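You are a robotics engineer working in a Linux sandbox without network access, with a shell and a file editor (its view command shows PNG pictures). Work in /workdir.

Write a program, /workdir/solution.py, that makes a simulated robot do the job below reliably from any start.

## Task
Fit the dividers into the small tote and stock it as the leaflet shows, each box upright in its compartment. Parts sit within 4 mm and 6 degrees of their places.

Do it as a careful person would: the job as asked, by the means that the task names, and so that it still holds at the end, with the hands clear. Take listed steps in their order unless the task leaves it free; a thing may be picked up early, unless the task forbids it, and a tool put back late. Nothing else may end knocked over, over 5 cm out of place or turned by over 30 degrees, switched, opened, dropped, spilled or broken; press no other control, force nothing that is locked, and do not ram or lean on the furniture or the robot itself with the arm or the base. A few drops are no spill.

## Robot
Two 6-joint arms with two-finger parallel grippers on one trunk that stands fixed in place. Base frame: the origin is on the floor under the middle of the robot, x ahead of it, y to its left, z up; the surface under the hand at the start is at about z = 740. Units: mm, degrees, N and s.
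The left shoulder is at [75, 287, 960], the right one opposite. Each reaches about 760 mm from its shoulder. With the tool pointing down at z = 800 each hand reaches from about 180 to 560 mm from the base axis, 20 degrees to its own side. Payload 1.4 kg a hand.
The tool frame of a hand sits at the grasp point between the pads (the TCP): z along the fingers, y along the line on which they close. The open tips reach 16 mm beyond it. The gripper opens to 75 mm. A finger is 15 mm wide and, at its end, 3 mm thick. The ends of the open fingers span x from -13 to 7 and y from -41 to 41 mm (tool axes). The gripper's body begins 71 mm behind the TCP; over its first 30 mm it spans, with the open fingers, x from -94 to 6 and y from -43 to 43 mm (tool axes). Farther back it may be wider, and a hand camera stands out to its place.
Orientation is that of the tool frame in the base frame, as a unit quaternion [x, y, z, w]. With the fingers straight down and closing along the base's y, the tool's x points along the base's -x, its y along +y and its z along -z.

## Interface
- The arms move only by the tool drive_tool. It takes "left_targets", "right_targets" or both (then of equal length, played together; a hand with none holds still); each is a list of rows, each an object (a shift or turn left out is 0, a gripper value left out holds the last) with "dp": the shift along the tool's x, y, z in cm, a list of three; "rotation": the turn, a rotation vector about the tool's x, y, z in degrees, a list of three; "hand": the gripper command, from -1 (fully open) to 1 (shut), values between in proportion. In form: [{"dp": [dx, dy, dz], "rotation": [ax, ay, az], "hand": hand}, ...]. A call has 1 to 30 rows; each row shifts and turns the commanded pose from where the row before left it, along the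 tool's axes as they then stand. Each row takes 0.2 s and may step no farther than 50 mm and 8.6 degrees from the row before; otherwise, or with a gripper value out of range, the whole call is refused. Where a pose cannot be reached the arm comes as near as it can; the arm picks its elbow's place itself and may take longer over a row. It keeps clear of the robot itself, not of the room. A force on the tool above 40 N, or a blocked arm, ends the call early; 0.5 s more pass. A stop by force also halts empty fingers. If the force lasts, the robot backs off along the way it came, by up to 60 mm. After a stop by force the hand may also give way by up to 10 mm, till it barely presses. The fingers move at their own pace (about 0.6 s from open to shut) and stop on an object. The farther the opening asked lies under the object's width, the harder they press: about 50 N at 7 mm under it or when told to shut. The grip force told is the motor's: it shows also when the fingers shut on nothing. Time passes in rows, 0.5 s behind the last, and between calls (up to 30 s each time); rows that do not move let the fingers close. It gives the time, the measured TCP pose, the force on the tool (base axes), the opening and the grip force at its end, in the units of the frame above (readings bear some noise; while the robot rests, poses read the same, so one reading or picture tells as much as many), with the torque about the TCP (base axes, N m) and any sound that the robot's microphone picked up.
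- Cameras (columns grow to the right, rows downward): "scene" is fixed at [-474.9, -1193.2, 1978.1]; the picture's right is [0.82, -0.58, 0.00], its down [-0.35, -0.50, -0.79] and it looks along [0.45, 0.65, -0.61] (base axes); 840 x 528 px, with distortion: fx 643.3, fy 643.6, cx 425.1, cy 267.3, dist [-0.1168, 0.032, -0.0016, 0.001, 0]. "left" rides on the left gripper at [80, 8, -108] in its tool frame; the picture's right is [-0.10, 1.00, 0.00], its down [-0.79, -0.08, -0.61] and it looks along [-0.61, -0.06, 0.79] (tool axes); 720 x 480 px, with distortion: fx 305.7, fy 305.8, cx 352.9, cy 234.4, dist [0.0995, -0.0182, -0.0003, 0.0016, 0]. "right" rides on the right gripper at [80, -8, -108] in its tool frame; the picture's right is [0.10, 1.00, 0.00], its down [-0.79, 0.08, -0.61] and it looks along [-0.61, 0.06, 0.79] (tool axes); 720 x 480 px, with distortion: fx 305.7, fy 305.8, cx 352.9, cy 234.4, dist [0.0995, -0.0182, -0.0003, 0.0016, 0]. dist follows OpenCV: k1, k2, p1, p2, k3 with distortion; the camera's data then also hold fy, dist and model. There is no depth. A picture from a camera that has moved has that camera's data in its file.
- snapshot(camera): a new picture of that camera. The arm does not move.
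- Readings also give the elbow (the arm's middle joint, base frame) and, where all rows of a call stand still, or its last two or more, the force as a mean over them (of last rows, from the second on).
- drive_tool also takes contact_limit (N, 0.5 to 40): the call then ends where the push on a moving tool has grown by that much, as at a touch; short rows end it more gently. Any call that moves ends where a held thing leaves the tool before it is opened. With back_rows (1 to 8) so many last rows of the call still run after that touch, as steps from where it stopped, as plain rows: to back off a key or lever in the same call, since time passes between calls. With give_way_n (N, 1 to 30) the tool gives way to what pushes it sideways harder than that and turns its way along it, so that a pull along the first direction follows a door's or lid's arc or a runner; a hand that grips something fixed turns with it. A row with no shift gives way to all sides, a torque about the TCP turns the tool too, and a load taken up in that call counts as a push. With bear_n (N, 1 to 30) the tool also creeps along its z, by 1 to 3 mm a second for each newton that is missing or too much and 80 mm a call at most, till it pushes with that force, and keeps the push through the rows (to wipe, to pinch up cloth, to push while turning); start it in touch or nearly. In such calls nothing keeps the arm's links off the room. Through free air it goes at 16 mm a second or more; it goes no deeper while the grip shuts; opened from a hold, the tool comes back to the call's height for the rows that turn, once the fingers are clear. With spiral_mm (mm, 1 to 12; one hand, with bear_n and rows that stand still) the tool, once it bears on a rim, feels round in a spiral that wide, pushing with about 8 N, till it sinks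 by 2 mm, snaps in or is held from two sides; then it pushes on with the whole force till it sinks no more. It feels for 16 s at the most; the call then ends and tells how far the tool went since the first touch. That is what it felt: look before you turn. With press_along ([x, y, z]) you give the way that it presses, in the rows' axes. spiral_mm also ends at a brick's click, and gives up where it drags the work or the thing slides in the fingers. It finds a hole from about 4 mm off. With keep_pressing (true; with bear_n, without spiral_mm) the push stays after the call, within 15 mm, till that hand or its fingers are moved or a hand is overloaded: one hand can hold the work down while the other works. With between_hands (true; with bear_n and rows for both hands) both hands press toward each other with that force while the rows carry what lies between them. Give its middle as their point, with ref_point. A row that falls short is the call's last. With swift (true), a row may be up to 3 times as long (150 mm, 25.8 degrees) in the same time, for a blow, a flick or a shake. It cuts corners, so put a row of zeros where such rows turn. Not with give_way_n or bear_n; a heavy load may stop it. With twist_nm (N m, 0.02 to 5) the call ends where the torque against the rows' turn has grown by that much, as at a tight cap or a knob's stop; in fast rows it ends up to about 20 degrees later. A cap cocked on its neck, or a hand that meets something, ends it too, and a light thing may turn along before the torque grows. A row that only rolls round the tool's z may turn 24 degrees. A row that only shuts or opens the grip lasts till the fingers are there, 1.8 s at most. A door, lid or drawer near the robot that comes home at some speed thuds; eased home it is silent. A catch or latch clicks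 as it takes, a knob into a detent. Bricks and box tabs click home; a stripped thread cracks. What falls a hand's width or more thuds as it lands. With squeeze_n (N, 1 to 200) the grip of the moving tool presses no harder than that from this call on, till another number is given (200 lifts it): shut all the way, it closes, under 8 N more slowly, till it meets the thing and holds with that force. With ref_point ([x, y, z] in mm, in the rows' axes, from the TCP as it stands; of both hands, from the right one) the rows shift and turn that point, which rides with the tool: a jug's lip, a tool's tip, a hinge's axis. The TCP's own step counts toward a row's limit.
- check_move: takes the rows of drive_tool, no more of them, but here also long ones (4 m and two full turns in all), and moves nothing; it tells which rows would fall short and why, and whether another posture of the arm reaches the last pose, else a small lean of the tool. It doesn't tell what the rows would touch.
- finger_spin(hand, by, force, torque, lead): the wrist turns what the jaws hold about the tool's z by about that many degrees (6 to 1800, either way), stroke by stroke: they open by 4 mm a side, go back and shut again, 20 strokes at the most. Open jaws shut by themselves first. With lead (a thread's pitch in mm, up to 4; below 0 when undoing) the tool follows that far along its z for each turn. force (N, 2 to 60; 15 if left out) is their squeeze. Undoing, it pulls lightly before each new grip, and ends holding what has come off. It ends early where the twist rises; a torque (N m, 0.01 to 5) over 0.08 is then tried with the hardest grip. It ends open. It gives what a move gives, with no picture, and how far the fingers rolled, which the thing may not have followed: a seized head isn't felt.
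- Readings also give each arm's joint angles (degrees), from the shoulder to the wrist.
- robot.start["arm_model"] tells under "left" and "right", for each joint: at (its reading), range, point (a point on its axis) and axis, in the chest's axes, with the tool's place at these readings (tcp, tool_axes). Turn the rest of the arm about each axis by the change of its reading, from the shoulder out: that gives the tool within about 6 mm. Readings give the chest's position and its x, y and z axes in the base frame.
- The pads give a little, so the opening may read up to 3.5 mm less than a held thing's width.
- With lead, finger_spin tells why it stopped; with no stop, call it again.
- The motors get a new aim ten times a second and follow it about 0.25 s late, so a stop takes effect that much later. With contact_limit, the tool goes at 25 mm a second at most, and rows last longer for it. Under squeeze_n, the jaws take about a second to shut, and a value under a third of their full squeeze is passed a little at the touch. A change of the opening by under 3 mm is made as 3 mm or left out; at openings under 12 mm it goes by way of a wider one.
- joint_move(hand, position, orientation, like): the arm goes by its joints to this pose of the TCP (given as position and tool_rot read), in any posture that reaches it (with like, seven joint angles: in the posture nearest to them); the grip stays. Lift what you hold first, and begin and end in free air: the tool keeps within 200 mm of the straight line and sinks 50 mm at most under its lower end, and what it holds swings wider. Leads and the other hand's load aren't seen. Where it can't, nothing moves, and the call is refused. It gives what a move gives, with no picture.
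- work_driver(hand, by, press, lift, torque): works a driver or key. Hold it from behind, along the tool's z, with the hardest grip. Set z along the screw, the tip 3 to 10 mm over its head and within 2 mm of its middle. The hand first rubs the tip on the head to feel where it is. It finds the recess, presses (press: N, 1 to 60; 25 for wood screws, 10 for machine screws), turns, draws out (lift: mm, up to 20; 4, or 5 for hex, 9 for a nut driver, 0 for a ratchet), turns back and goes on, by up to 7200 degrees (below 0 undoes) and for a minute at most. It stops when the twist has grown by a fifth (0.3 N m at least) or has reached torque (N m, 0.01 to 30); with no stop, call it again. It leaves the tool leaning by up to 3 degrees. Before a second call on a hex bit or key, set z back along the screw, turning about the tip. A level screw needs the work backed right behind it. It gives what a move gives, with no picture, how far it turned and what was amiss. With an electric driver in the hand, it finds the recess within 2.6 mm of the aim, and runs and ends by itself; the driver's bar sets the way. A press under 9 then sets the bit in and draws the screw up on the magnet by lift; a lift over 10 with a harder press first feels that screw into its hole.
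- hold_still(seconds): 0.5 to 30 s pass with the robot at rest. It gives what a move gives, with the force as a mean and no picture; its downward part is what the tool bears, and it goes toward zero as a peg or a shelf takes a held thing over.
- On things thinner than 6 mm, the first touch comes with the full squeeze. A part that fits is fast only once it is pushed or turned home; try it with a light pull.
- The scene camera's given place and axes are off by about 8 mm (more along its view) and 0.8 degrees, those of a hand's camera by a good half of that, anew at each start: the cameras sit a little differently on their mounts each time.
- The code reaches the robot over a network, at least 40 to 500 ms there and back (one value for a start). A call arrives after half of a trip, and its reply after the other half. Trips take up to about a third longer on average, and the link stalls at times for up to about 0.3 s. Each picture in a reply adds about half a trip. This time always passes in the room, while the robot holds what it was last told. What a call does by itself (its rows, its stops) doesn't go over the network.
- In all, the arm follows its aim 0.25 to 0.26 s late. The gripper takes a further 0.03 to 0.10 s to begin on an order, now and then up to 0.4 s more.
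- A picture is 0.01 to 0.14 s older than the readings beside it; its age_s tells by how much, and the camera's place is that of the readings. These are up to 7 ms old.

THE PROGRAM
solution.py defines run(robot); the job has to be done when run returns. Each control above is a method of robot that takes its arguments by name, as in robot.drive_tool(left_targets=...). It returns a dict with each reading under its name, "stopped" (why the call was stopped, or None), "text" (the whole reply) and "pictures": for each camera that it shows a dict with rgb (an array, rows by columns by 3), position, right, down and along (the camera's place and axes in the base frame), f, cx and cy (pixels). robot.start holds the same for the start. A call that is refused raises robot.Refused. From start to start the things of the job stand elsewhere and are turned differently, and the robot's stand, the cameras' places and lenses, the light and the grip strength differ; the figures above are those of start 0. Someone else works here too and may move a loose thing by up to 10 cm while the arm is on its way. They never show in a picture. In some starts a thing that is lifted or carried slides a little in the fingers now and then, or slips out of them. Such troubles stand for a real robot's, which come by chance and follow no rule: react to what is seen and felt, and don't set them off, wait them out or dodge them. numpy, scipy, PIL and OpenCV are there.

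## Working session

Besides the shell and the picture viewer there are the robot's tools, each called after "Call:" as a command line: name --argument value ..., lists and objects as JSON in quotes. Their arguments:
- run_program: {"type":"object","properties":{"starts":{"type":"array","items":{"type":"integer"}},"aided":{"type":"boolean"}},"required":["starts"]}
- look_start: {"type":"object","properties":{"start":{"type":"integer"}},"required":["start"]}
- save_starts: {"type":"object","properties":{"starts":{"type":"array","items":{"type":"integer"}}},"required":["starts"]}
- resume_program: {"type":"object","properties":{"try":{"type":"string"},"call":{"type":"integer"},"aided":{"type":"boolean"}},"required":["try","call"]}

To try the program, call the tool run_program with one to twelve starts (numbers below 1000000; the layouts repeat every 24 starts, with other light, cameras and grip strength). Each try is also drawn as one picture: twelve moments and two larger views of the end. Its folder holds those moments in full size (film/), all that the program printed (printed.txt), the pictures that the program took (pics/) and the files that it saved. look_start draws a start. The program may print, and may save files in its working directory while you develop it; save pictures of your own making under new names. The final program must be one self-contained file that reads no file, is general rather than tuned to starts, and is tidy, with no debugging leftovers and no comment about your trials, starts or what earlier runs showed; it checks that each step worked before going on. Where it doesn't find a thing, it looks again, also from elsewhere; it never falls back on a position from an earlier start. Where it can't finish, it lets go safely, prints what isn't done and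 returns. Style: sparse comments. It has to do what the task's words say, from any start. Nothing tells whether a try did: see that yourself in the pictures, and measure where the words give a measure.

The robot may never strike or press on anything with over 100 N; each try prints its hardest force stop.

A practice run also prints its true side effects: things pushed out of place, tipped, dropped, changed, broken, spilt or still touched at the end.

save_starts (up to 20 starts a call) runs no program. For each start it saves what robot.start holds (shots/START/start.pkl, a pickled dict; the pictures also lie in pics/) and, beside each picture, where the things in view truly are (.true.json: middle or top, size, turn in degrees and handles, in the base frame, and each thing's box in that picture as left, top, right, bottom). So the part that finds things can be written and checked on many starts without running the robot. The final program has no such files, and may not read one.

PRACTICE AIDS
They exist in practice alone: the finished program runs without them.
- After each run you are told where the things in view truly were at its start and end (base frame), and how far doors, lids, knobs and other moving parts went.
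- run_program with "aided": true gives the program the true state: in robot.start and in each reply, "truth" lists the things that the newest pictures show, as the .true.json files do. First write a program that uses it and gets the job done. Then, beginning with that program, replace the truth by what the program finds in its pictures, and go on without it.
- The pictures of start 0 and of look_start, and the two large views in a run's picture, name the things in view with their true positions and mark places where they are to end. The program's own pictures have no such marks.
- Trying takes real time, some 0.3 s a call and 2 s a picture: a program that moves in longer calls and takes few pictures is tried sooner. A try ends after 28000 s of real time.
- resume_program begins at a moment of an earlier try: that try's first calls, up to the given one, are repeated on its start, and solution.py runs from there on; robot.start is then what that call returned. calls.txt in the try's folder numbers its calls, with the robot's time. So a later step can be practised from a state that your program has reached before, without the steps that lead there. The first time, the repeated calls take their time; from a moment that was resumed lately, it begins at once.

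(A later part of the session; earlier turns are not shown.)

```bash
cd /workdir && ./build.sh && wc -l mod/*.py solution.py && cat mod/g_arm.py
```

```text
2294 solution.py
    90 mod/a_geom.py
    79 mod/b_kin.py
   140 mod/c_shapes.py
   131 mod/d_view.py
   206 mod/e_model.py
   537 mod/f_world.py
   171 mod/g_arm.py
   129 mod/h_job.py
   245 mod/i_plan.py
   472 mod/j_do.py
    94 mod/z_debug.py
  2294 solution.py
  4588 total
# ---------------------------------------------------------------- moving

DITHER = np.outer([*np.linspace(2.4, 0.7, 20) * (-1) ** np.arange(20), 0], FRICTION * [1, 1, -1, 1, 1, 1])
MOST_BIAS = np.array([0.6, 1.4, 1.0, 2.5, 1.5, 1.2])
CRUISE = 868
PARKED = np.array([-35, -12, 105, 70, 90, 0.0])
# What the robot keeps clear of by its own readings: its plate, its column and the arms' feet.
TRUNK = [(shift(30, 0, 830), np.array([139, 440, 36])), (shift(0, 0, 1200), np.array([65, 65, 500])),
         *[(shift(60, y, 930), np.array([68, 68, 70])) for y in (-300, 300)]]


def way_out(T):
    """The direction in which open fingers come and go: upward along their pads, or else straight back."""
    straight = (abs(T[..., 2, 1:2]) > 0.5) | (T[..., 2, 3:] > CRUISE)
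    return np.where(straight, -T[..., :3, 2], unit(Z - T[..., 2, 1:2] * T[..., :3, 1]))


class Mishap(Exception):
    """A step did not go as planned; the job takes stock and goes on."""


class Arm(Limb):
    def __init__(self, robot, state, side):
        super().__init__(state, side, robot.start)
        self.robot, self.grip_force, self.partner, self.sees = robot, 0, None, set()
        self.aim, self.bias, self.rows_since_sync = self.q, np.zeros(6), np.inf

    def read(self, reply):
        for arm in (self, self.partner):
            arm.moved_to(arm.joints_read(reply))
            arm.opening, arm.grip_force = reply[arm.side + "_opening"], reply[arm.side + "_finger_force"]

    def send(self, rows, **options):
        for k in range(0, len(rows), 30):
            reply = self.robot.drive_tool(**{self.side + "_targets": rows[k:k + 30]}, **options)
            self.read(reply)
            trouble = reply["stopped"] or next((key for key in reply if "out of reach" in key), None)
            if trouble:
                self.aim, self.bias, self.rows_since_sync = self.q, np.zeros(6), np.inf
                raise Mishap(f"{self.side} arm: {trouble}")
        self.rows_since_sync += len(rows)

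    def resync(self):
        """Makes the commanded pose known: rows only add to it, and their errors add up."""
        T = forward(self.sign, self.aim)
        try:
            self.read(self.robot.joint_move(hand=self.side, position=T[:3, 3].tolist(),
                                            orientation=Rotation.from_matrix(T[:3, :3]).as_quat().tolist(),
                                            like=np.insert(self.aim, 2, 0).tolist()))
            self.rows_since_sync = 0
        except self.robot.Refused:
            note("REFUSED resync")
            pass

    def drive(self, waypoints, speed=40, **options):
        """Goes through joint waypoints, in rows of at most speed mm."""
        if self.rows_since_sync == np.inf:
            self.resync()
        path = [self.aim]
        for q in waypoints:
            way = forward(self.sign, np.linspace(path[-1], q, 9))
            steps = to_twist(inverse(way[:-1]) @ way[1:])
            count = 8 * max(norm(steps[:, :3]).max() / speed, norm(steps[:, 3:]).max() / min(speed / 5, 8))
            path += list(np.linspace(path[-1], q, 1 + max(1, int(np.ceil(count))))[1:])
        poses = forward(self.sign, np.array(path))
        self.aim = path[-1]
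        self.send([{"dp": (step[:3] / 10).tolist(), "rotation": step[3:].tolist()}
                   for step in to_twist(inverse(poses[:-1]) @ poses[1:])], **options)

    def set_opening(self, opening, **options):
        self.send([{"hand": float(np.clip(1 - opening / 37.5, -1, 1))}, {}], **options)

    def reach(self, T):
        q = self.joints_for(T)
        if np.min(joint_margin(q)) < -0.5:
            raise Mishap(f"out of the {self.side} arm's reach")
        return q

    def raised(self, T, height, direction=Z):
        """The pose off T by that height, or as far as the arm reaches."""
        rises = pose(np.outer(np.linspace(0, height, 25), direction)) @ T
        return rises[np.cumprod(joint_margin(self.joints_for(rises[1:])) > 2).sum()]

    def glide(self, T, speed=15, dither=DITHER, free=True, **options):
        """Goes in a straight line, leading each joint by its friction, and comes to rest there."""
        start = self.pose()
        twist = to_twist(inverse(start) @ T)
        count = int(np.ceil(max(norm(twist[:3]) / speed, norm(twist[3:]) * 5 / speed, 1)))
        line = np.vstack([self.q, self.reach(start @ from_twist(np.arange(1, count + 1)[:, None] / count * twist))])
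        lead = FRICTION * np.clip(np.diff(line, axis=0) / 0.2, -1, 1) * 0.8
        self.drive([*(line[1:] + lead + self.bias), *(line[-1] + self.bias + dither)], **options)
        if len(dither) and free:
            self.learn(line[-1])

    def settle(self, T, free=True):
        """Shakes the joints free of their friction at a pose nearby."""
        q = self.reach(T)
        self.drive(q + self.bias + DITHER)
        if free:
            self.learn(q)

    def learn(self, q):
        """Takes a miss in free air into the bias; less of what mere friction may explain."""
        miss = np.clip(q - self.q, -2.5 * FRICTION, 2.5 * FRICTION)
        self.bias = np.clip(self.bias + 0.9 * miss - 0.5 * np.clip(miss, -0.4 * FRICTION, 0.4 * FRICTION), -MOST_BIAS, MOST_BIAS)

    def lift(self, height, direction=Z, speed=15):
        self.glide(self.raised(self.pose(), height, direction), speed, DITHER[:0])

    def withdraw(self):
        """Takes the open fingers away from what stands between them."""
        self.bias, direction = np.zeros(6), way_out(self.pose())
        self.lift(26, direction, 8)
        self.lift(max(CRUISE - self.pose()[2, 3], 35), direction)

    def clearance(self, q, solids, opening=None, load=None, between=(), other=None):
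        """The room in mm around the arm at each row of joints; the fingers may touch the solids between them."""
        q, opening = np.atleast_2d(q), self.opening if opening is None else opening
        slight = np.concatenate([finger_points(opening, side) for side in (-1, 1)] + ([] if load is None else [load]), -2)
        true, read = self.frames(q), with_tool(link_frames(self.sign, q))
        centres, points = self.ball_centres(true), apply(true[:, 6], slight)
        radii, hand = self.balls[:, 3] + np.where(self.links < 3, 10, 4), self.links > 2
        rooms = [np.minimum(gap(centres, [*solids, *between]), centres[..., 2] - TABLE) - radii,
                 np.minimum(gap(points, solids, 35), points[..., 2] - TABLE),
                 gap(self.ball_centres(read)[:, hand], TRUNK) - radii[hand] + 10,
                 gap(apply(read[:, 6], slight), TRUNK, 35)]
        if other is not None:
            rooms.append((norm(centres[:, :, None] - other[:, :3]) - other[:, 3]).min(2) - radii - 15)
            rooms.append((norm(points[:, ::3, None] - other[:, :3]) - other[:, 3]).min(2) - 15)
        return np.hstack(rooms).min(1)

    def load(self):
        return apply(self.held.local(), thinned(SHAPES[self.held.kind].edges[:, 0], 90)) if self.held else None

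    def bulk(self, q=None, loaded=True):
        """Balls (x, y, z, radius) that take in the arm and, with the smallest radius, its fingers and load."""
        frames = self.frames(self.q if q is None else q)
        slight = np.vstack([finger_points(self.opening, side)[::4] for side in (-1, 1)]
                           + ([self.load()[::2]] if self.held and loaded else []))
        return np.vstack([np.column_stack([self.ball_centres(frames), self.balls[:, 3]]),
                          np.column_stack([apply(frames[6], slight), np.full(len(slight), 4)])])

    def route(self, goal, solids, other):
        """Joint waypoints that keep the arm and its load clear on the way to the goal, or None."""
        def room(q):
            return self.clearance(q, solids, load=self.load(), other=other)

        ends = np.array([self.q, goal])
        tools, rooms = self.pose(ends), room(ends)

        def free(a, b):
            way = np.linspace(a, b, 2 + int(abs(b - a).max() / 3))
            off = norm(self.pose(way)[:, None, :3, 3] - tools[:, :3, 3])
            return (room(way) >= np.minimum((rooms - 3 + 0.15 * off).min(1), 22)).all()

        if free(self.q, goal):
            return [goal]
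        inward = (self.stand.anchor[:3, 3] - tools[:, :3, 3]) * [1, 1, 0]
        for attempt in range(200):
            raised = pose(inward * RNG.uniform(-0.002 * attempt, min(0.02 * attempt, 0.5), (2, 1))
                          + Z * RNG.uniform(20, 60 + 2 * attempt, (2, 1)))
            vias = self.joints_for(raised @ tools) + RNG.normal(size=(2, 6)) * max(attempt - 30, 0) / 8
            if joint_margin(vias).min() > 3 and free(self.q, vias[0]) and free(vias[1], goal):
                middle = vias.mean(0) + (PARKED - vias.mean(0)) * [0, 1, 1, 0, 0, 0] * RNG.uniform(0.2, 1)
                if free(*vias):
                    return [*vias, goal]
                if free(vias[0], middle) and free(middle, vias[1]):
                    return [vias[0], middle, vias[1], goal]
        return None
```

```bash
cd /workdir && cat mod/j_do.py
```

```text
# ---------------------------------------------------------------- handling

RIM = 35 - FLOOR


class Handler(Planner):
    def steer(self, arm, target, error, tries, watchers=(), leash=10, free=True):
        """Corrects the tool toward target() until the pictures put error() at 1 or less; False if it stays far off."""
        def astray():
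            return norm((target() - arm.pose())[:3, 3]) > leash

        for _ in range(tries):
            for _ in range(2):
                if error() > 0.8 and not astray():
                    arm.settle(target(), free)
            for watcher in (*watchers, arm):
                self.look(watcher)
            note("steer", round(error(), 2), to_twist(inverse(target()) @ arm.pose()))
            if error() <= 1 or astray():
                break
        return error() < 2.5 and not astray()

    def widest(self, arm, thing, T, tool):
        """The widest opening that leaves the fingers some room beside the thing at T, and that room."""
        openings = openings_for(thing.kind, inverse(T) @ tool)
        rooms = arm.clearance([arm.reach(tool)] * len(openings), self.obstacles(but=[thing]), openings,
                              between=thing.solids(T))
        return openings[np.argmax(np.minimum(rooms, 4) > min(rooms.max(), 4) - 0.3)], rooms.max()

    @staticmethod
    def grips(arm, thing):
        """Whether the fingers press on something as wide as the thing."""
        facing = abs(arm.pose()[:3, 1] @ thing.pose()[:3, :3])
        width = 2 * thing.shape.half[np.argmax(facing)]
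        widest = 2 * thing.shape.half @ facing if thing.kind in BOXES else width
        return arm.grip_force > 2 and (width - 5 < arm.opening < widest + 3 if width > 10 else 0.8 < arm.opening < 3.2)

    def holding(self, arm):
        return arm.held is not None and self.grips(arm, arm.held)

    def approach(self, arm, thing, grasp):
        """Brings the open fingers round a thing."""
        planned = thing.pose()

        def target(off=0):
            if thing not in self.world.things or norm(to_twist(inverse(planned) @ thing.pose())) > 8 + 17 * thing.held:
                raise Mishap(f"the {thing.name} is not where it was")
            return pose(off * way_out(thing.pose() @ grasp)) @ thing.pose() @ grasp

        def error():
            return max(abs(to_twist(inverse(target()) @ arm.pose())) / (3, 1.8, 2.5, 1.2, 1.5, 1.2))

        arm.set_opening(self.widest(arm, thing, planned, target())[0])
        self.travel(arm, arm.reach(arm.raised(target(), max(CRUISE - target()[2, 3], 45) + 20 * thing.held, way_out(target()))))
        if not self.find(arm, thing):
            self.setbacks.append((arm, target()))
            if not thing.held:
                self.world.lose(thing)
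            raise Mishap(f"the {thing.name} is not seen at its place")
        if self.widest(arm, thing, thing.pose(), target())[1] < -1 - 4 * thing.fallen:
            raise Mishap(f"there is no room to take the {thing.name}")
        arm.glide(target(28))
        self.look(arm)
        arm.glide(target())
        if not self.steer(arm, target, error, 3, leash=12):
            self.setbacks.append((arm, target()))
            raise Mishap(f"the fingers do not get round the {thing.name}")

    def grip(self, arm, thing, grasp):
        self.approach(arm, thing, grasp)
        seen = inverse(arm.pose()) @ thing.pose()
        arm.set_opening(0, squeeze_n=20 if arm.opening > 50 else 200)
        note("grip", arm.opening)
        if not self.grips(arm, thing):
            self.setbacks.append((arm, arm.pose()))
            raise Mishap(f"the {thing.name} is not in the grip")
        self.world.take_up(arm, thing, seen)

    def check_hold(self, arm):
        """Finds in pictures how the load sits in the fingers; the other hand's camera helps out if need be."""
        thing = arm.held
        for slack, helped in (((1.5, 1.5, 0.15), False), ((3, 3, 0.3), False), ((0, 0, 0), True), ((8, 8, 5), True)):
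            if not self.holding(arm):
                break
            thing.loosen(thing.leeway(*slack))
            seen = thing in (self.inspect(thing.corners(), [arm.partner]) if helped else self.look(arm))
            note("hold", arm.opening, to_twist(inverse(thing.local())), helped)
            if helped:
                self.park(arm.partner)
            if seen:
                return
        raise Mishap(f"the {thing.name} has slipped")

    def check_tote(self, arm):
        """Makes sure of the tote before a load goes down into it."""
        if not self.in_view(self.world.tote):
            before, seen = self.world.tote.pose(), self.inspect_tote(arm.partner)
            note("CHECK tote", self.world.tote in seen)
            self.park(arm.partner)
            if self.world.tote not in seen or norm(to_twist(inverse(before) @ self.world.tote.pose())) > 6:
                raise Mishap("the tote is not where it was")

    def hoist(self, arm):
        """Lifts the load until it clears everything that stands on the table."""
        arm.lift(max(TABLE + 112 - arm.held.corners()[:, 2].min(), 0))
        self.check_hold(arm)

    def let_go(self, arm, T):
        opening = self.widest(arm, arm.held, T, arm.pose())[0]
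        self.world.set_free(arm, T)
        arm.set_opening(opening)
        arm.withdraw()
        self.look(arm)

    def facing(self, arm, goal):
        """The like turn of a goal that suits the arm's present hold best, or None."""
        thing = arm.held
        cost = self.strain(arm, thing, goal, inverse(thing.local())[None], 80, least=-2)[0]
        return goal @ turns_of(thing.kind)[np.argmin(cost)] if cost.min() < np.inf else None

    def follower(self, goal):
        """A function that gives the goal, which moves with the tote if it lies in it."""
        local = inverse(self.world.tote.pose()) @ goal
        return (lambda: self.world.tote.pose() @ local) if self.world.over_tote(goal[:3, 3]) else (lambda: goal)

    def set_box(self, arm, goal, from_above=True):
        box, place = arm.held, self.follower(goal)

        def tool(rise):
            return shift(z=rise) @ place() @ inverse(box.local())

        def miss(rise):
            """The twist from the place to the box, along the table's axes."""
            middle = pose(place()[:3, 3])
            return to_twist(inverse(shift(z=rise) @ middle) @ box.pose() @ inverse(place()) @ middle)

        def stage(rise, tolerance, tries, speed, leash=10):
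            arm.glide(tool(rise), speed)
            box.loosen(box.leeway(0.4, 0.4, 0.04))
            if not self.steer(arm, lambda: tool(rise), lambda: max(abs(miss(rise)) / tolerance), tries, leash=leash):
                raise Mishap(f"the {box.name} does not go down to its place")

        if from_above:
            self.travel(arm, arm.reach(arm.raised(tool(RIM + 14), 32)))
            self.check_hold(arm)
            if self.world.over_tote(goal[:3, 3]):
                self.check_tote(arm)
            stage(RIM + 7, (2, 2, 3, 1.5, 1.5, 2), 4, 15, leash=25)
            if self.world.over_tote(goal[:3, 3]):
                self.check_tote(arm)
            stage(RIM - 18, (2.5, 2.5, 4, 1.5, 1.5, 2), 2, 6)
        stage(5, (1.1, 1.3, 2, 1, 1, 1.5), 3, 12)
        for depth in (1, 2, 3.5):
            arm.settle(tool(-depth), free=False)
            if miss(0)[2] < 0.7:
                break
        note("down", miss(0))
        self.let_go(arm, pose(place()[:3, 3]) @ from_twist(miss(0) * ON_TABLE) @ pose(rotation=place()[:3, :3]))
        note("SET", misfit(box.kind, box.pose(), place()))

    def watch(self, arm, place):
        """Brings the other hand's camera to where it sees both ends of the divider and of its place."""
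        divider, watcher = arm.held, arm.partner
        half = divider.shape.half[0]
        marks = apply(place, np.vstack([grid((-half, half), [0], RIM + np.array([-22, 8, 38])),
                                        grid((-half - 6, half + 6), (-25, 25), [38])]))

        def worth(eyes, visible):
            sight = eyes - marks.mean(0)
            return visible.mean(1) ** 6 * (1 - norm(sight) / 800) * (0.4 + abs(sight @ place[:3, 1]) / norm(sight))

        sweep = np.vstack([arm.bulk(), arm.bulk(arm.reach(place @ inverse(divider.local())))])
        q, rating, visible = self.viewpoint(watcher, marks, worth, (150, 380), sweep, 8000)
        note("watch", rating, visible * 1)
        self.travel(watcher, q)
        divider.loosen(divider.leeway(1, 1, 0.15))
        if not self.find(watcher, divider):
            raise Mishap(f"the {divider.name} is not seen over the tote")

    def insert(self, arm, goal):
        """Tips one end of a divider in, slides it to the wall, levels it and lowers it home."""
        divider, watcher, place = arm.held, arm.partner, self.follower(goal)
        half = divider.shape.half[0]

        def placed(rise, dip=0, slide=0):
            return place() @ shift(low * slide, 0, rise - 30) @ turn(Y, low * np.degrees(dip / half)) @ shift(z=30)

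        def tool(*where):
            return placed(*where) @ inverse(divider.local())

        def ends(*where):
            """Where the two bottom corners are from their places, the low one first."""
            corners = np.array([[low * half, 0, -30], [-low * half, 0, -30]])
            return (apply(divider.pose(), corners) - apply(placed(*where), corners)) @ place()[:3, :3] * [low, 1, 1]

        def go(*where, free=False):
            arm.glide(tool(*where), 8, free=free)
            self.world.tote.loosen((0.7, 0.7, 0, 0, 0, 0.3))
            divider.loosen((0.4, 0.2, 0.4, 0.2, 0.4, 0.1))

        def stage(where, tolerance, tries, free=False):
            go(*where, free=free)
            arrived = self.steer(arm, lambda: tool(*where), lambda: (abs(ends(*where)) / tolerance).max(),
                                 tries, [watcher], 25 if free else 11, free)
            note("ends", where, ends(*where).ravel())
            if not arrived or not self.in_view(self.world.tote):
                raise Mishap(f"the {divider.name} does not go into its slots")

        def ease(end):
            outward = end * place()[:3, 0] @ unit(place()[:3, 3] - arm.stand.anchor[:3, 3])
            return min(joint_margin(arm.joints_for(tool(RIM + 12, 7, -2))), 8) + 2 * outward

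        eases = {}
        for low in (-1, 1):
            eases[low] = ease(low)
        low = max(eases, key=eases.get)
        self.travel(arm, arm.reach(arm.raised(tool(RIM + 12, 7, -2), 18)))
        self.check_hold(arm)
        self.check_tote(arm)
        self.watch(arm, place())
        stage((RIM + 12, 7, -2), (1.2, 1.5, 2.5), 5, free=True)
        for press in (2.5, 4, 6):
            stage((RIM + 1, 7, -2), (1.8, 2, 3), 2)
            stage((RIM + 1, 7, 0.5), (1.5, 1.5, 2.5), 2)
            go(RIM - 12, 0, press)
            self.look(watcher)
            self.look(arm)
            note("level", press, ends(RIM - 12).ravel())
            if ends(RIM - 12)[:, 2].max() < 6:
                break
            go(RIM + 3, 7)
        else:
            raise Mishap(f"the {divider.name} stays on the rim")
        stage((36, 0, 0), (4, 1.5, 4), 2)
        stage((12, 0, 0), (4, 3, 4), 2)
        stage((-2, 0, 0), (4, 3, 3.5), 2)
        note("home", ends(0).ravel())
        self.let_go(arm, divider.pose())
        self.look(watcher)
        note("SEATED", ends(0).ravel())

    def hand_over(self, giver, goal):
        """Passes a divider to the other arm, and returns that."""
        divider, taker = giver.held, giver.partner
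        self.park(taker)
        offer, grasp = self.plan_handover(giver, goal)
        note("HANDOVER", offer, to_twist(grasp))
        self.travel(giver, offer)
        self.check_hold(giver)
        self.grip(taker, divider, grasp)
        giver.set_opening(min(giver.opening + 24, 75))
        giver.withdraw()
        self.park(giver)
        return taker

    def drag(self, move):
        """Moves a stand over the table by one of its dividers."""
        arm, divider, start = move.arm, move.thing, move.thing.pose()
        riders = [thing for thing in self.world.of_kind(divider.kind)
                  if thing is not divider and not thing.parent and not thing.fallen]
        self.take(move)
        before = divider.pose()
        try:
            goal = move.goal @ inverse(start) @ arm.pose()
            arm.glide(goal, 4)
            arm.settle(goal)
        finally:
            twist = to_twist(inverse(start) @ divider.pose() @ inverse(before) @ start) * ON_TABLE
            D = start @ from_twist(twist) @ inverse(start)
            note("dragged", twist, to_twist(inverse(start) @ move.goal))
            for rider in riders:
                rider.attach(None, D @ rider.pose(), (3, 3, 0.1, 0.05, 0.05, 3))
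            place, half = self.world.stands[divider.kind]
            self.world.stands[divider.kind] = D @ place, half
            self.let_go(arm, D @ start)

    def take(self, move):
        self.park(move.arm.partner)
        self.grip(move.arm, move.thing, move.grasp)

    def nudge(self, move):
        """Sets a box right within its compartment."""
        self.take(move)
        self.set_box(move.arm, nearest_turn(move.thing.kind, move.thing.pose(), move.goal), from_above=False)

    def deliver(self, thing, place, handover=False):
        """Brings a held thing to place(), with a few tries."""
        for tries_left in (2, 1, 0):
            try:
                self.hoist(thing.parent)
                for _ in range(3 * (thing.kind in DIVIDERS)):
                    if handover or self.facing(thing.parent, place()) is None:
                        self.hoist(self.hand_over(thing.parent, place()))
                        handover = False
                goal = self.facing(thing.parent, place())
                if goal is None:
                    raise Mishap(f"the {thing.name} cannot be brought to its place in this hold")
                return (self.set_box if thing.kind in BOXES else self.insert)(thing.parent, goal)
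            except Mishap as mishap:
                note("RETRY", mishap)
                if not (tries_left and thing.held and self.holding(thing.parent)):
                    raise
                self.clear(thing.parent.partner)

    def carry(self, move):
        self.errand = self.follower(move.goal)
        self.take(move)
        self.deliver(move.thing, self.errand, move.handover)

    def put_down(self, arm):
        """Sets a box that could not be delivered on a free spot of the table."""
        box, near = arm.held, arm.pose()[:2, 3] * [0.7, 1]
        for spot in (*self.free_spots(box, near), *self.free_spots(box, near, lying=True)):
            if self.facing(arm, spot) is not None:
                return self.deliver(box, lambda: spot)
        raise Mishap(f"there is no place to put the {box.name} down")

    def clear(self, arm):
        """Opens a hand that bears no load, and takes it away from what it touched."""
        if arm.grip_force > 2:
            arm.set_opening(min(arm.opening + 16, 75))
        load = arm.partner.held
        if arm.pose()[2, 3] < CRUISE or load and gap(arm.pose()[:3, 3], load.solids()) < 30:
            arm.withdraw()


# ---------------------------------------------------------------- the job

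class Job(Handler):
    def __init__(self, robot):
        super().__init__(robot)
        self.drags, self.corrections, self.studied = collections.Counter(), collections.Counter(), set()
        self.inspected, self.focus = False, None

    def note_stands(self):
        for kind in DIVIDERS:
            poses = np.array([thing.pose() for thing in self.world.of_kind(kind) if not thing.parent and not thing.fallen])
            if len(poses) == COUNTS[kind]:
                self.world.stands[kind] = (pose([*poses[:, :2, 3].mean(0), TABLE + 11], poses[0, :3, :3]),
                                           np.array([68, 22 * len(poses) - 8, 11]))

    def well_placed(self, slot):
        thing = self.occupant(slot)
        if thing is None:
            return False
        twist = misfit(thing.kind, thing.pose(), self.place_of(slot))
        if thing.kind in BOXES:
            return norm(twist[:2]) < 2.9 and twist[2] < 3 and norm(twist[3:]) < 4.5
        return abs(twist[1]) < 3.2 and twist[2] + abs(np.radians(twist[4])) * thing.shape.half[0] < 4

    def correct(self, slot):
        """Sets right what stands askew in a slot; False if there is nothing to do or it has been tried enough."""
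        thing = self.occupant(slot)
        if thing is None or self.well_placed(slot) or self.corrections[thing] >= 3:
            return False
        self.corrections[thing] += 0.25
        for arm in sorted(self.arms, key=lambda arm: arm.sign * thing.pose()[1, 3]):
            self.park(arm.partner)
            self.inspect(apply(thing.pose(), thing.shape.half * CORNERS[1::2] * [1, 1, 1.1]), [arm])
            if thing is not self.occupant(slot) or self.well_placed(slot):
                return True
        self.corrections[thing] += 0.75
        self.focus, move = thing.pose(), self.best_move(thing, self.place_of(slot), {})
        note("CORRECT", thing.kind, move.cost, misfit(thing.kind, thing.pose(), move.goal))
        if move.arm:
            (self.nudge if thing.kind in BOXES else self.carry)(move)
        return True

    def fill(self, slots):
        kind = slots[0][0]
        move = self.plan_drag(kind, slots) if kind in self.world.stands and self.drags[kind] < 3 else NO_MOVE
        if move.arm:
            note("DRAG", kind, move.arm.side, move.cost, to_twist(move.grasp), move.goal[:3, 3])
            self.focus = move.thing.pose()
            self.drag(move)
            self.drags[kind] += 1
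            return
        move = self.plan(slots)
        if not move.arm:
            raise Mishap(f"no way is found to fill the place of a {kind} one")
        note("MOVE", move.thing.kind, move.arm.side, move.cost, to_twist(move.grasp), to_twist(move.thing.pose()), move.goal[:3, 3], move.handover)
        self.focus = move.thing.pose()
        self.carry(move)

    def study(self, thing):
        """Looks at a fallen thing from several sides, to learn how it lies and which end is its top."""
        self.studied.add(thing)
        for look in range(4):
            if thing in self.world.things and (look < 1 or thing.top_proof < 8):
                self.inspect(thing.corners())

    def advance(self):
        """Does the next thing; False when nothing is left to do."""
        if self.world.missing() or not self.world.surveyed:
            self.survey()
            if self.world.missing():
                raise Mishap("not found: " + ", ".join(self.world.missing()))
        for thing in self.world.things:
            if thing.fallen and thing not in self.studied:
                self.study(thing)
                return True
        self.note_stands()
        for step in STEPS:
            empty = [slot for slot in step if not self.occupant(slot)]
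            if any(map(self.correct, step)) or empty and (self.fill(empty) or True):
                self.inspected = False
                return True
        if self.inspected:
            return False
        for arm in self.arms:
            self.park(arm.partner)
            self.inspect_tote(arm)
        self.inspected = True
        return True

    def recover(self):
        """Empties the hands, takes them clear and looks at the place of the mishap."""
        for arm in self.arms:
            if arm.held and not self.holding(arm):
                self.focus = arm.held.pose()
                self.world.lose(arm.held)
                arm.held = None
                self.look(arm)
            if not arm.held:
                self.clear(arm)
        for arm in self.arms:
            if arm.held and arm.held.kind in BOXES:
                self.put_down(arm)
            elif arm.held:
                self.deliver(arm.held, self.errand, handover=True)
        if self.focus is not None:
            middle, self.focus = self.focus[:3, 3] * [1, 1, 0], None
            self.inspect(middle + grid((-90, 90), (-90, 90), [TABLE + 40]), ranges=(250, 400))

    def wind_up(self):
        """Lowers and lets go what is still held, and takes both arms clear."""
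        for arm in sorted(self.arms, key=lambda arm: arm.held is not None):
            if self.holding(arm):
                with contextlib.suppress(Mishap):
                    arm.glide(shift(z=TABLE + 1 - arm.held.corners()[:, 2].min()) @ arm.pose(), 5, contact_limit=10)
            arm.held = None
            with contextlib.suppress(Mishap):
                self.clear(arm)
                self.park(arm)

    def do(self):
        for arm in self.arms:
            self.world.see(arm, self.robot.start["pictures"][arm.side])
        troubled, patience, best = False, 10, 0
        while patience > 0:
            try:
                if troubled:
                    self.recover()
                troubled, patience = False, patience - 0.25
                if not self.advance():
                    break
                filled = sum(self.occupant(slot) is not None for slot in SLOTS)
                if filled > best:
                    patience, best = 10, filled
            except Mishap as mishap:
                note("MISHAP", mishap)
                print(mishap)
                troubled, patience = True, patience - 1
        self.wind_up()
        undone = [kind for kind, local in SLOTS if not (self.world.of_kind("tote") and self.well_placed((kind, local)))]
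        print("Not in place: " + ", ".join(undone) if undone else "The tote is divided and stocked.")


def run(robot):
    Job(robot).do()
```

```bash
cd /workdir && cat mod/i_plan.py mod/h_job.py
```

```text
# ---------------------------------------------------------------- planning

Move = collections.namedtuple("Move", "cost arm thing grasp goal handover", defaults=[False])
NO_MOVE = Move(np.inf, None, None, None, None)
EASY, HARD = 15, 40


def cheapest(moves):
    return min([NO_MOVE, *moves], key=lambda move: move.cost)


def grasps_from_above(pitches, alongs, levels, scale):
    """Tool poses whose fingertips reach down to the levels, and what speaks against each."""
    pitch, along, level = grid(pitches, alongs, levels).T
    tip = 15 * np.cos(np.radians(pitch)) + 6 * abs(np.sin(np.radians(pitch)))
    return shift(along, 0, level + tip) @ pointing(0, pitch), (along / scale) ** 2 + (pitch / 20) ** 2


def grasps_of(kind, any_side=False):
    """Tool poses in a thing's frame, and what speaks against each."""
    half = SHAPES[kind].half
    if kind in BOXES:
        grasps, costs = grasps_from_above((-20, -10, 0, 10, 20, 30, 37, 44, 51, 58, 65, 71), (0, -6, -12, -17), [half[2] - 22], 6)
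        more, extra = grasps_from_above(range(-90, 91, 9), [0], (-8, 6), 6)
        extra = 3 + extra / 10
    else:
        alongs = np.arange(24 - half[0], half[0] - 22, 7)
        grasps, costs = grasps_from_above((-40, -30, -20, -10, 0, 10, 20, 30, 37, 44, 51, 58), alongs, [half[2] - 22], 28)
        more, extra = grasps_from_above(range(-20, 41, 10), alongs[::2], (-3, -8), 28)
        more, extra = turn(X, 90) @ more, 12 + 2 * extra
    if not any_side:
        return grasps, costs
    grasps, costs = np.concatenate([grasps, more]), np.concatenate([costs, extra])
    return np.concatenate([grasps, turn(X, 180) @ grasps]), np.tile(costs, 2)


def crowding(grasps):
    """What speaks against a grasp of a divider if the other hand is to take it by the middle."""
    hand = apply(grasps, np.array([(0, 0, 0), (-94, 0, -60), (90, 0, -120)]))[..., 0]
    return (np.maximum(45 - (hand * np.sign(hand[..., :1])).min(-1), 0) / 14) ** 2


def openings_for(kind, grasp):
    """How far the fingers may open beside a thing, the widest first."""
    width = 2 * abs(grasp[..., :3, 1]) @ SHAPES[kind].half
    return np.minimum(width[..., None] + (23, 18, 14, 10), 75)


class Planner(Cell):
    def __init__(self, robot):
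        super().__init__(robot)
        self.setbacks, self.errand, self.first_stands = [], None, {}

    def place_of(self, slot):
        return self.world.tote.pose() @ slot[1]

    def occupant(self, slot):
        """The thing that stands in a slot, well or not."""
        for thing in self.world.of_kind(slot[0]):
            twist = misfit(thing.kind, thing.pose(), self.place_of(slot))
            if not thing.held and norm(twist[:3]) < 20 and norm(twist[3:]) < 25:
                return thing
        return None

    def loose(self):
        placed = [self.occupant(slot) for slot in SLOTS]
        return [thing for thing in self.world.things if thing not in placed and thing.kind in (*BOXES, *DIVIDERS)]

    def strain(self, arm, thing, T, grasps, rise, but=(), least=1, askew=0):
        """What it costs to have the thing at T in each grasp and each of its like turns; infinite where it cannot be."""
        tools = T @ turn(Z, askew) @ turns_of(thing.kind) @ grasps[:, None]
        rises = pose(way_out(tools)[:, :, None] * np.array([[0], [45], [rise]]))
        joints = arm.joints_for(rises @ tools[:, :, None])
        margin = joint_margin(joints).min(-1)
        able = margin > least + 2
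        cost = np.where(able, np.maximum(12 - margin, 0) / 2, np.inf)
        if able.any():
            openings = openings_for(thing.kind, inverse(T) @ tools[able])[:, -1].repeat(2)
            room = arm.clearance(joints[able][:, :2].reshape(-1, 6), self.obstacles(but=[thing, *but]),
                                 openings, between=thing.solids(T)).reshape(-1, 2).min(1)
            cost[able] += np.where(room > least, np.maximum(7 - room, 0), np.inf)
        for limb, tool in self.setbacks:
            if limb is arm:
                off = inverse(tool) @ tools
                cost += 12 * np.exp(-(norm(off[..., :3, 3]) / 30) ** 2 - 12 * (3 - np.trace(off[..., :3, :3], 0, -2, -1)))
        return cost

    def best_move(self, thing, goal, memo, start=None, but=(), rise=88):
        """The cheapest way to bring a thing to a goal in one hold, as if the things in but were not there.

        Without a goal, it is the best hold for a handover. A box that cannot be taken squarely is taken askew.
        """
        start = thing.pose() if start is None else start
        any_side = thing.fallen and (start[2, 2] < 0.95 or goal is None or goal[2, 2] < 0.95)
        grasps, costs = grasps_of(thing.kind, any_side)

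        def strain(arm, T, height, least=1, askew=0):
            key = (arm, thing, T.tobytes(), height, askew, any_side, *but)
            if key not in memo:
                memo[key] = self.strain(arm, thing, T, grasps, height, but, least, askew)
            return memo[key]

        best = Move(np.inf, None, thing, None, goal)
        for askew, arm in itertools.product((0, -18, 18) if thing.kind in BOXES and not any_side else [0], self.arms):
            if best.cost < abs(askew) * 2:
                break
            picks = strain(arm, start, 45, -3 if thing.fallen and thing.kind in DIVIDERS else 1, askew)
            total = picks.min(1) + abs(askew) + costs * (1 + abs(askew) / 30)
            if total.min() < best.cost:
                total += crowding(grasps) - 0.6 * costs if goal is None else strain(arm, goal, rise).min(1)
                k = np.argmin(total)
                if total[k] < best.cost:
                    grasp = turn(Z, askew) @ turns_of(thing.kind)[np.argmin(picks[k])] @ grasps[k]
                    best = Move(total[k], arm, thing, grasp, goal)
        return best

    def best_way(self, thing, goal, memo, start=None, but=()):
        """The best move to a goal; that of a divider may go by way of the other hand."""
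        move = self.best_move(thing, goal, memo, start, but)
        if thing.kind in DIVIDERS and move.cost > 22:
            pick = self.best_move(thing, None, memo, start, but)
            if pick.cost + 22 < move.cost:
                return pick._replace(cost=pick.cost + 22, goal=goal, handover=True)
        return move

    def free_spots(self, box, near, away=None, lying=False):
        """Poses on the table with room around them for a box, the handiest first."""
        spots = grid(range(220, 561, 20), range(-560, 501, 20), [TABLE + 10])
        room = gap(spots, self.obstacles(but=[box]))
        free = (room > 52 + 18 * lying) & ~self.world.over_tote(spots) & (away is None or norm(spots[:, :2] - away) > 230)
        spots, room = spots[free], room[free]
        spots = spots[np.argsort(norm(spots[:, :2] - near) - 3 * room + RNG.uniform(0, 120, len(spots)))][:60]
        return (shift(spots[:, 0], spots[:, 1], TABLE + box.shape.half[0 if lying else 2])
                @ turn(Z, RNG.uniform(-180, 180, len(spots))) @ turn(Y, 90 * lying))

    def relay(self, box, goal, stops, memo):
        """The first of two moves that bring a box to its goal by way of one of the stops."""
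        found = []
        for stop in stops:
            first = self.best_move(box, stop, memo)
            cost = first.cost + 6 + (self.best_move(box, goal, memo, stop).cost if first.arm else 0)
            found += [first._replace(cost=cost)] * int(cost < np.inf)
            if len(found) > 5:
                break
        return cheapest(found)

    def detour(self, box, goal, memo):
        """The first move of a way over the table; a lying box may have to be turned before it can be stood up."""
        near = (goal + box.pose())[:2, 3] * [0.3, 0.5]
        stops = self.free_spots(box, near)
        best = self.relay(box, goal, stops, memo)
        for stop in stops[:8 * box.fallen]:
            best = best if best.arm else self.relay(box, stop, self.free_spots(box, near, lying=True)[:30], memo)
        return best

    def unblock(self, thing, goal, memo):
        """A move that takes away the box that hinders a thing most."""
        def cost(but):
            return self.best_way(thing, None if thing.fallen else goal, memo, but=but).cost

        spot, found = thing.pose()[:2, 3], []
        for box in self.loose():
            if box.kind in BOXES and box is not thing and min(norm(box.pose()[:2, 3] - [spot, goal[:2, 3]])) < 220:
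                if cost([box]) + 6 < cost([]):
                    away = cheapest(self.best_move(box, stop, memo)
                                    for stop in self.free_spots(box, box.pose()[:2, 3], spot)[:12])
                    found.append(away._replace(cost=away.cost + cost([box]) + 6 + HARD * thing.fallen))
        return cheapest(found)

    def assign(self, slots, memo):
        """A direct move for each of the slots; what has fallen is not left out."""
        moves = []
        for kind in dict.fromkeys(kind for kind, _ in slots):
            goals = [self.place_of(slot) for slot in slots if slot[0] == kind]
            things = [thing for thing in self.loose() if thing.kind == kind]
            table = [[self.best_way(thing, goal, memo) for thing in things] for goal in goals]
            moves += min(([row[k] for row, k in zip(table, order)]
                          for order in itertools.permutations(range(len(things)), min(len(goals), len(things)))),
                         key=lambda chosen: sum(min(move.cost, HARD) - 2 * HARD * move.thing.fallen for move in chosen))
        return moves

    def plan(self, slots):
        """The next move: for what has fallen, or else for the slot that is hardest to fill."""
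        memo = {}
        for move in sorted(self.assign(slots, memo), key=lambda move: (not move.thing.fallen, -move.cost)):
            if move.cost > EASY:
                move = cheapest([move, self.unblock(move.thing, move.goal, memo),
                                 self.detour(move.thing, move.goal, memo) if move.thing.kind in BOXES else NO_MOVE])
            if move.arm:
                return move
        return NO_MOVE

    def plan_drag(self, kind, slots):
        """A small move of a stand, by one of its dividers, that brings them all within easy reach; else NO_MOVE."""
        dividers = [thing for thing in self.world.of_kind(kind) if not thing.parent and not thing.fallen]
        (place, half), memo, others = self.world.stands[kind], {}, self.obstacles(but=[kind, *dividers])
        first = nearest_turn(kind, place, self.first_stands.setdefault(kind, place))
        points = np.vstack([apply(place, grid(*[np.linspace(-1, 1, 9)] * 2, [1]) * half)]
                           + [apply(divider.pose(), divider.shape.edges[::3, 0]) for divider in dividers])

        def cost_after(D, divider):
            return min(self.best_way(divider, self.place_of(slot), memo, D @ divider.pose(), dividers).cost for slot in slots)

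        dividers.sort(key=lambda divider: -cost_after(np.eye(4), divider))
        best = NO_MOVE._replace(cost=min(cost_after(np.eye(4), dividers[0]), 99) - 10 if dividers else 0)
        for _ in range(100 * (best.cost > 5)):
            twist = np.array([*turn(Z, RNG.uniform(0, 360))[:3, 0] * RNG.uniform(10, 38), 0, 0, RNG.uniform(-22, 22)])
            way = place @ from_twist(np.linspace(0.2, 1, 5)[:, None] * twist) @ inverse(place)
            total = to_twist(inverse(first) @ way[-1] @ place)
            if norm(total[:3]) > 40 or abs(total[5]) > 24 or gap(apply(way, points), others).min() < min(8, gap(points, others).min()):
                continue
            cost = 0
            for divider in dividers:
                if cost < best.cost:
                    cost = max(cost, cost_after(way[-1], divider) + norm(twist) / 20)
            for divider in dividers * int(cost < best.cost):
                move = self.best_move(divider, way[-1] @ divider.pose(), memo, but=dividers, rise=45)
                if cost + move.cost / 5 < best.cost:
                    best = move._replace(cost=cost + move.cost / 5)
        return best if best.arm else NO_MOVE

    def plan_handover(self, giver, goal):
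        """The joints at which one arm offers its divider, and the grasp in which the other takes it."""
        divider, taker, solids, count = giver.held, giver.partner, self.obstacles(), 4000
        grasps, costs = grasps_of(divider.kind)
        costs = np.minimum(costs + self.strain(taker, divider, goal, grasps, 88).min(1),
                           HARD + 0.4 * costs + crowding(grasps))
        grasps = (turns_of(divider.kind) @ grasps[np.argsort(costs), None]).reshape(-1, 4, 4)
        back = shift(z=(0, -65))
        tools = (pose(RNG.uniform((240, -140, 900), (460, 140, 1050), (count, 3)))
                 @ pointing(RNG.uniform(-180, 180, count), RNG.uniform(0, 100, count)) @ turn(Z, RNG.uniform(-120, 120, count)))
        offers = giver.joints_for(tools[:, None] @ back)
        margins = joint_margin(offers).min(1)
        offered, offers, margins = tools[margins > 12] @ divider.local(), offers[margins > 12], margins[margins > 12]
        for grasp in grasps:
            takes = taker.joints_for((offered @ grasp)[:, None] @ back)
            margin = np.minimum(margins, joint_margin(takes).min(1)) * ((offered @ grasp)[:, 2, 3] > CRUISE + 25)
            for k in np.argsort(-1 * (margin > 12) * (np.minimum(margin, 25) + 10 * offered[:, 2, 2]))[:3]:
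                if (margin[k] > 12
                        and taker.clearance(takes[k], solids, 26, between=divider.solids(offered[k]),
                                            other=giver.bulk(offers[k, 0], loaded=False)).min() > 8
                        and giver.clearance(offers[k], solids, 75, other=taker.bulk(takes[k, 0])).min() > 0
                        and giver.clearance(offers[k, 0], [*solids, slab(828)], load=giver.load())[0] > 10):
                    return offers[k, 0], grasp
        raise Mishap(f"no way is found to hand the {divider.name} over")
# ---------------------------------------------------------------- going places and looking

def slab(top):
    """The space over the whole table up to that height."""
    return shift(520, 0, TABLE), np.array([400, 800, top - TABLE])


class Cell:
    def __init__(self, robot):
        self.robot, state = robot, Filter(46)
        self.arms = [Arm(robot, state, side) for side in ("right", "left")]
        self.arms[0].partner, self.arms[1].partner = self.arms[::-1]
        self.world = World(state, self.arms)

    def obstacles(self, but=()):
        solids = self.world.solids(but=[*but, *(arm.held for arm in self.arms)])
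        solids += [stand for kind, stand in self.world.stands.items() if kind not in but]
        if not self.world.surveyed:
            solids.append(slab(870))
        if not self.world.of_kind("leaflet"):
            solids.append((shift(800, 0, TABLE), np.array([200, 380, 280])))
        return solids

    def travel(self, arm, goal):
        """Goes to these joints, if it can above all that someone may have moved unseen."""
        solids, other = self.obstacles(), arm.partner.bulk()
        high = arm.clearance([arm.q, goal], [slab(828)], load=arm.load()).min() > 0
        way = high and arm.route(goal, [*solids, slab(828)], other) or arm.route(goal, solids, other)
        if not way:
            raise Mishap(f"no free way for the {arm.side} arm")
        arm.bias, arm.sees = arm.bias * 0.5, set()
        arm.drive(way, 28 if arm.held else 42)
        if arm.rows_since_sync > 200:
            arm.resync()

    def park(self, arm):
        if abs(arm.aim - PARKED).max() > 1:
            self.travel(arm, PARKED)

    def look(self, arm):
        """Takes a picture, and returns the things that it shows where they are thought to be."""
        shares = self.world.see(arm, self.robot.snapshot(camera=arm.side)["pictures"][arm.side])
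        arm.sees = {thing for thing, share in shares.items() if share > 0.6 - 0.05 * thing.held}
        return arm.sees

    def find(self, arm, thing):
        """Looks for a thing where it should be; if it is not seen, again with less trust in it and in the arm."""
        for slack in (0.3, 0.8, 0):
            if thing in self.look(arm):
                return True
            arm.doubt(slack)
            if thing in self.world.things:
                thing.loosen(thing.leeway(6 * slack, 6 * slack))
        return False

    def in_view(self, thing):
        return any(thing in arm.sees for arm in self.arms)

    def viewpoint(self, arm, targets, worth, ranges, other=None, count=3000):
        """Joints from which the camera has the best view; worth(eyes, visible) rates each candidate."""
        azimuth, slant = RNG.uniform(-180, 180, count), RNG.uniform(5, 60, count)
        aims = targets[RNG.integers(len(targets), size=(count, 3))]
        aims = np.where(RNG.random((count, 1)) < 0.5, aims.mean(1), aims[:, 0])
        cameras = (pose(aims) @ turn(Z, azimuth) @ turn(X, 180 + slant) @ shift(z=-RNG.uniform(*ranges, count))
                   @ turn(Z, RNG.normal(0, 20, count)) @ turn(X, -RNG.uniform(15, 30, count)))
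        joints = arm.joints_for(cameras @ inverse(arm.camera.local()))
        reached = joint_margin(joints) > 8
        joints, cameras = joints[reached], cameras[reached]
        other = arm.partner.bulk() if other is None else other
        eyes = cameras[:, :3, 3]
        visible = arm.lens.locate(apply(inverse(cameras), targets), arm.lens.cover(arm.outline(arm.camera)[:3], 14, rim=16))[1]
        visible &= ~hidden(eyes, targets, self.world.solids(but=[limb.held for limb in self.arms]))
        sight = targets - eyes[:, None]
        for *centre, radius in other[other[:, 3] > 4]:
            along = np.clip((sight * (centre - eyes[:, None])).sum(-1) / (sight ** 2).sum(-1), 0, 1)
            visible &= norm(eyes[:, None] + along[..., None] * sight - centre) > radius + 5
        rating = worth(eyes, visible) * (1 - abs(joints - arm.q).max(1) / 900)
        order = np.argsort(-rating)
        for best in (order[k:k + 25] for k in range(0, len(order), 25)):
            roomy = arm.clearance(joints[best], self.obstacles(), load=arm.load(), other=other) > 25
            if roomy.any():
                return joints[best[roomy][0]], rating[best[roomy][0]], visible[best[roomy][0]]
        return arm.q, 0, np.zeros(len(targets), bool)

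    def inspect(self, points, arms=None, ranges=(170, 400)):
        """Looks at these points, all in one picture if it can, with the arm that sees them best."""
        def worth(eyes, visible):
            return visible.mean(1) ** 4 * (1 - norm(eyes - points.mean(0)) / 1200)

        options = [(*self.viewpoint(arm, points, worth, ranges), arm) for arm in arms or self.arms]
        q, _, _, arm = max(options, key=lambda option: option[1])
        self.travel(arm, q)
        return self.look(arm)

    def inspect_tote(self, arm):
        return self.inspect(apply(self.world.tote.pose(), CORNERS[1::2] * [105, 155, 60]), [arm], (220, 400))

    def survey(self):
        """Looks over the table until everything has been seen."""
        spots = grid(range(180, 830, 45), range(-680, 580, 45), [830])
        unseen = np.ones(len(spots))

        def in_range(eyes):
            return norm(spots - eyes[:, None]) < np.minimum(500, 1.7 * (eyes[:, 2:] - 830))

        for turn_number in range(30):
            arm = self.arms[turn_number // 4 % 2]
            if len(self.world.album) >= 10:
                self.world.calibrate()
            searching = self.world.calibrated
            if searching and not self.world.missing():
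                break
            self.park(arm.partner)
            leads = [lead for lead in self.world.leads if lead[0] in self.world.missing()]
            if searching and turn_number % 2 == 0 and leads:
                kind, T = leads[-1 - turn_number // 2 % len(leads)]
                self.inspect(apply(T, 1.15 * SHAPES[kind].top), ranges=(220, 450))
                continue

            def worth(eyes, visible):
                return (visible * in_range(eyes)) @ unseen

            q, _, visible = self.viewpoint(arm, spots, worth, (260, 420))
            self.travel(arm, q)
            self.look(arm)
            unseen[visible & in_range(arm.camera.pose()[None, :3, 3])[0]] *= 0.3
        self.world.surveyed = True
```

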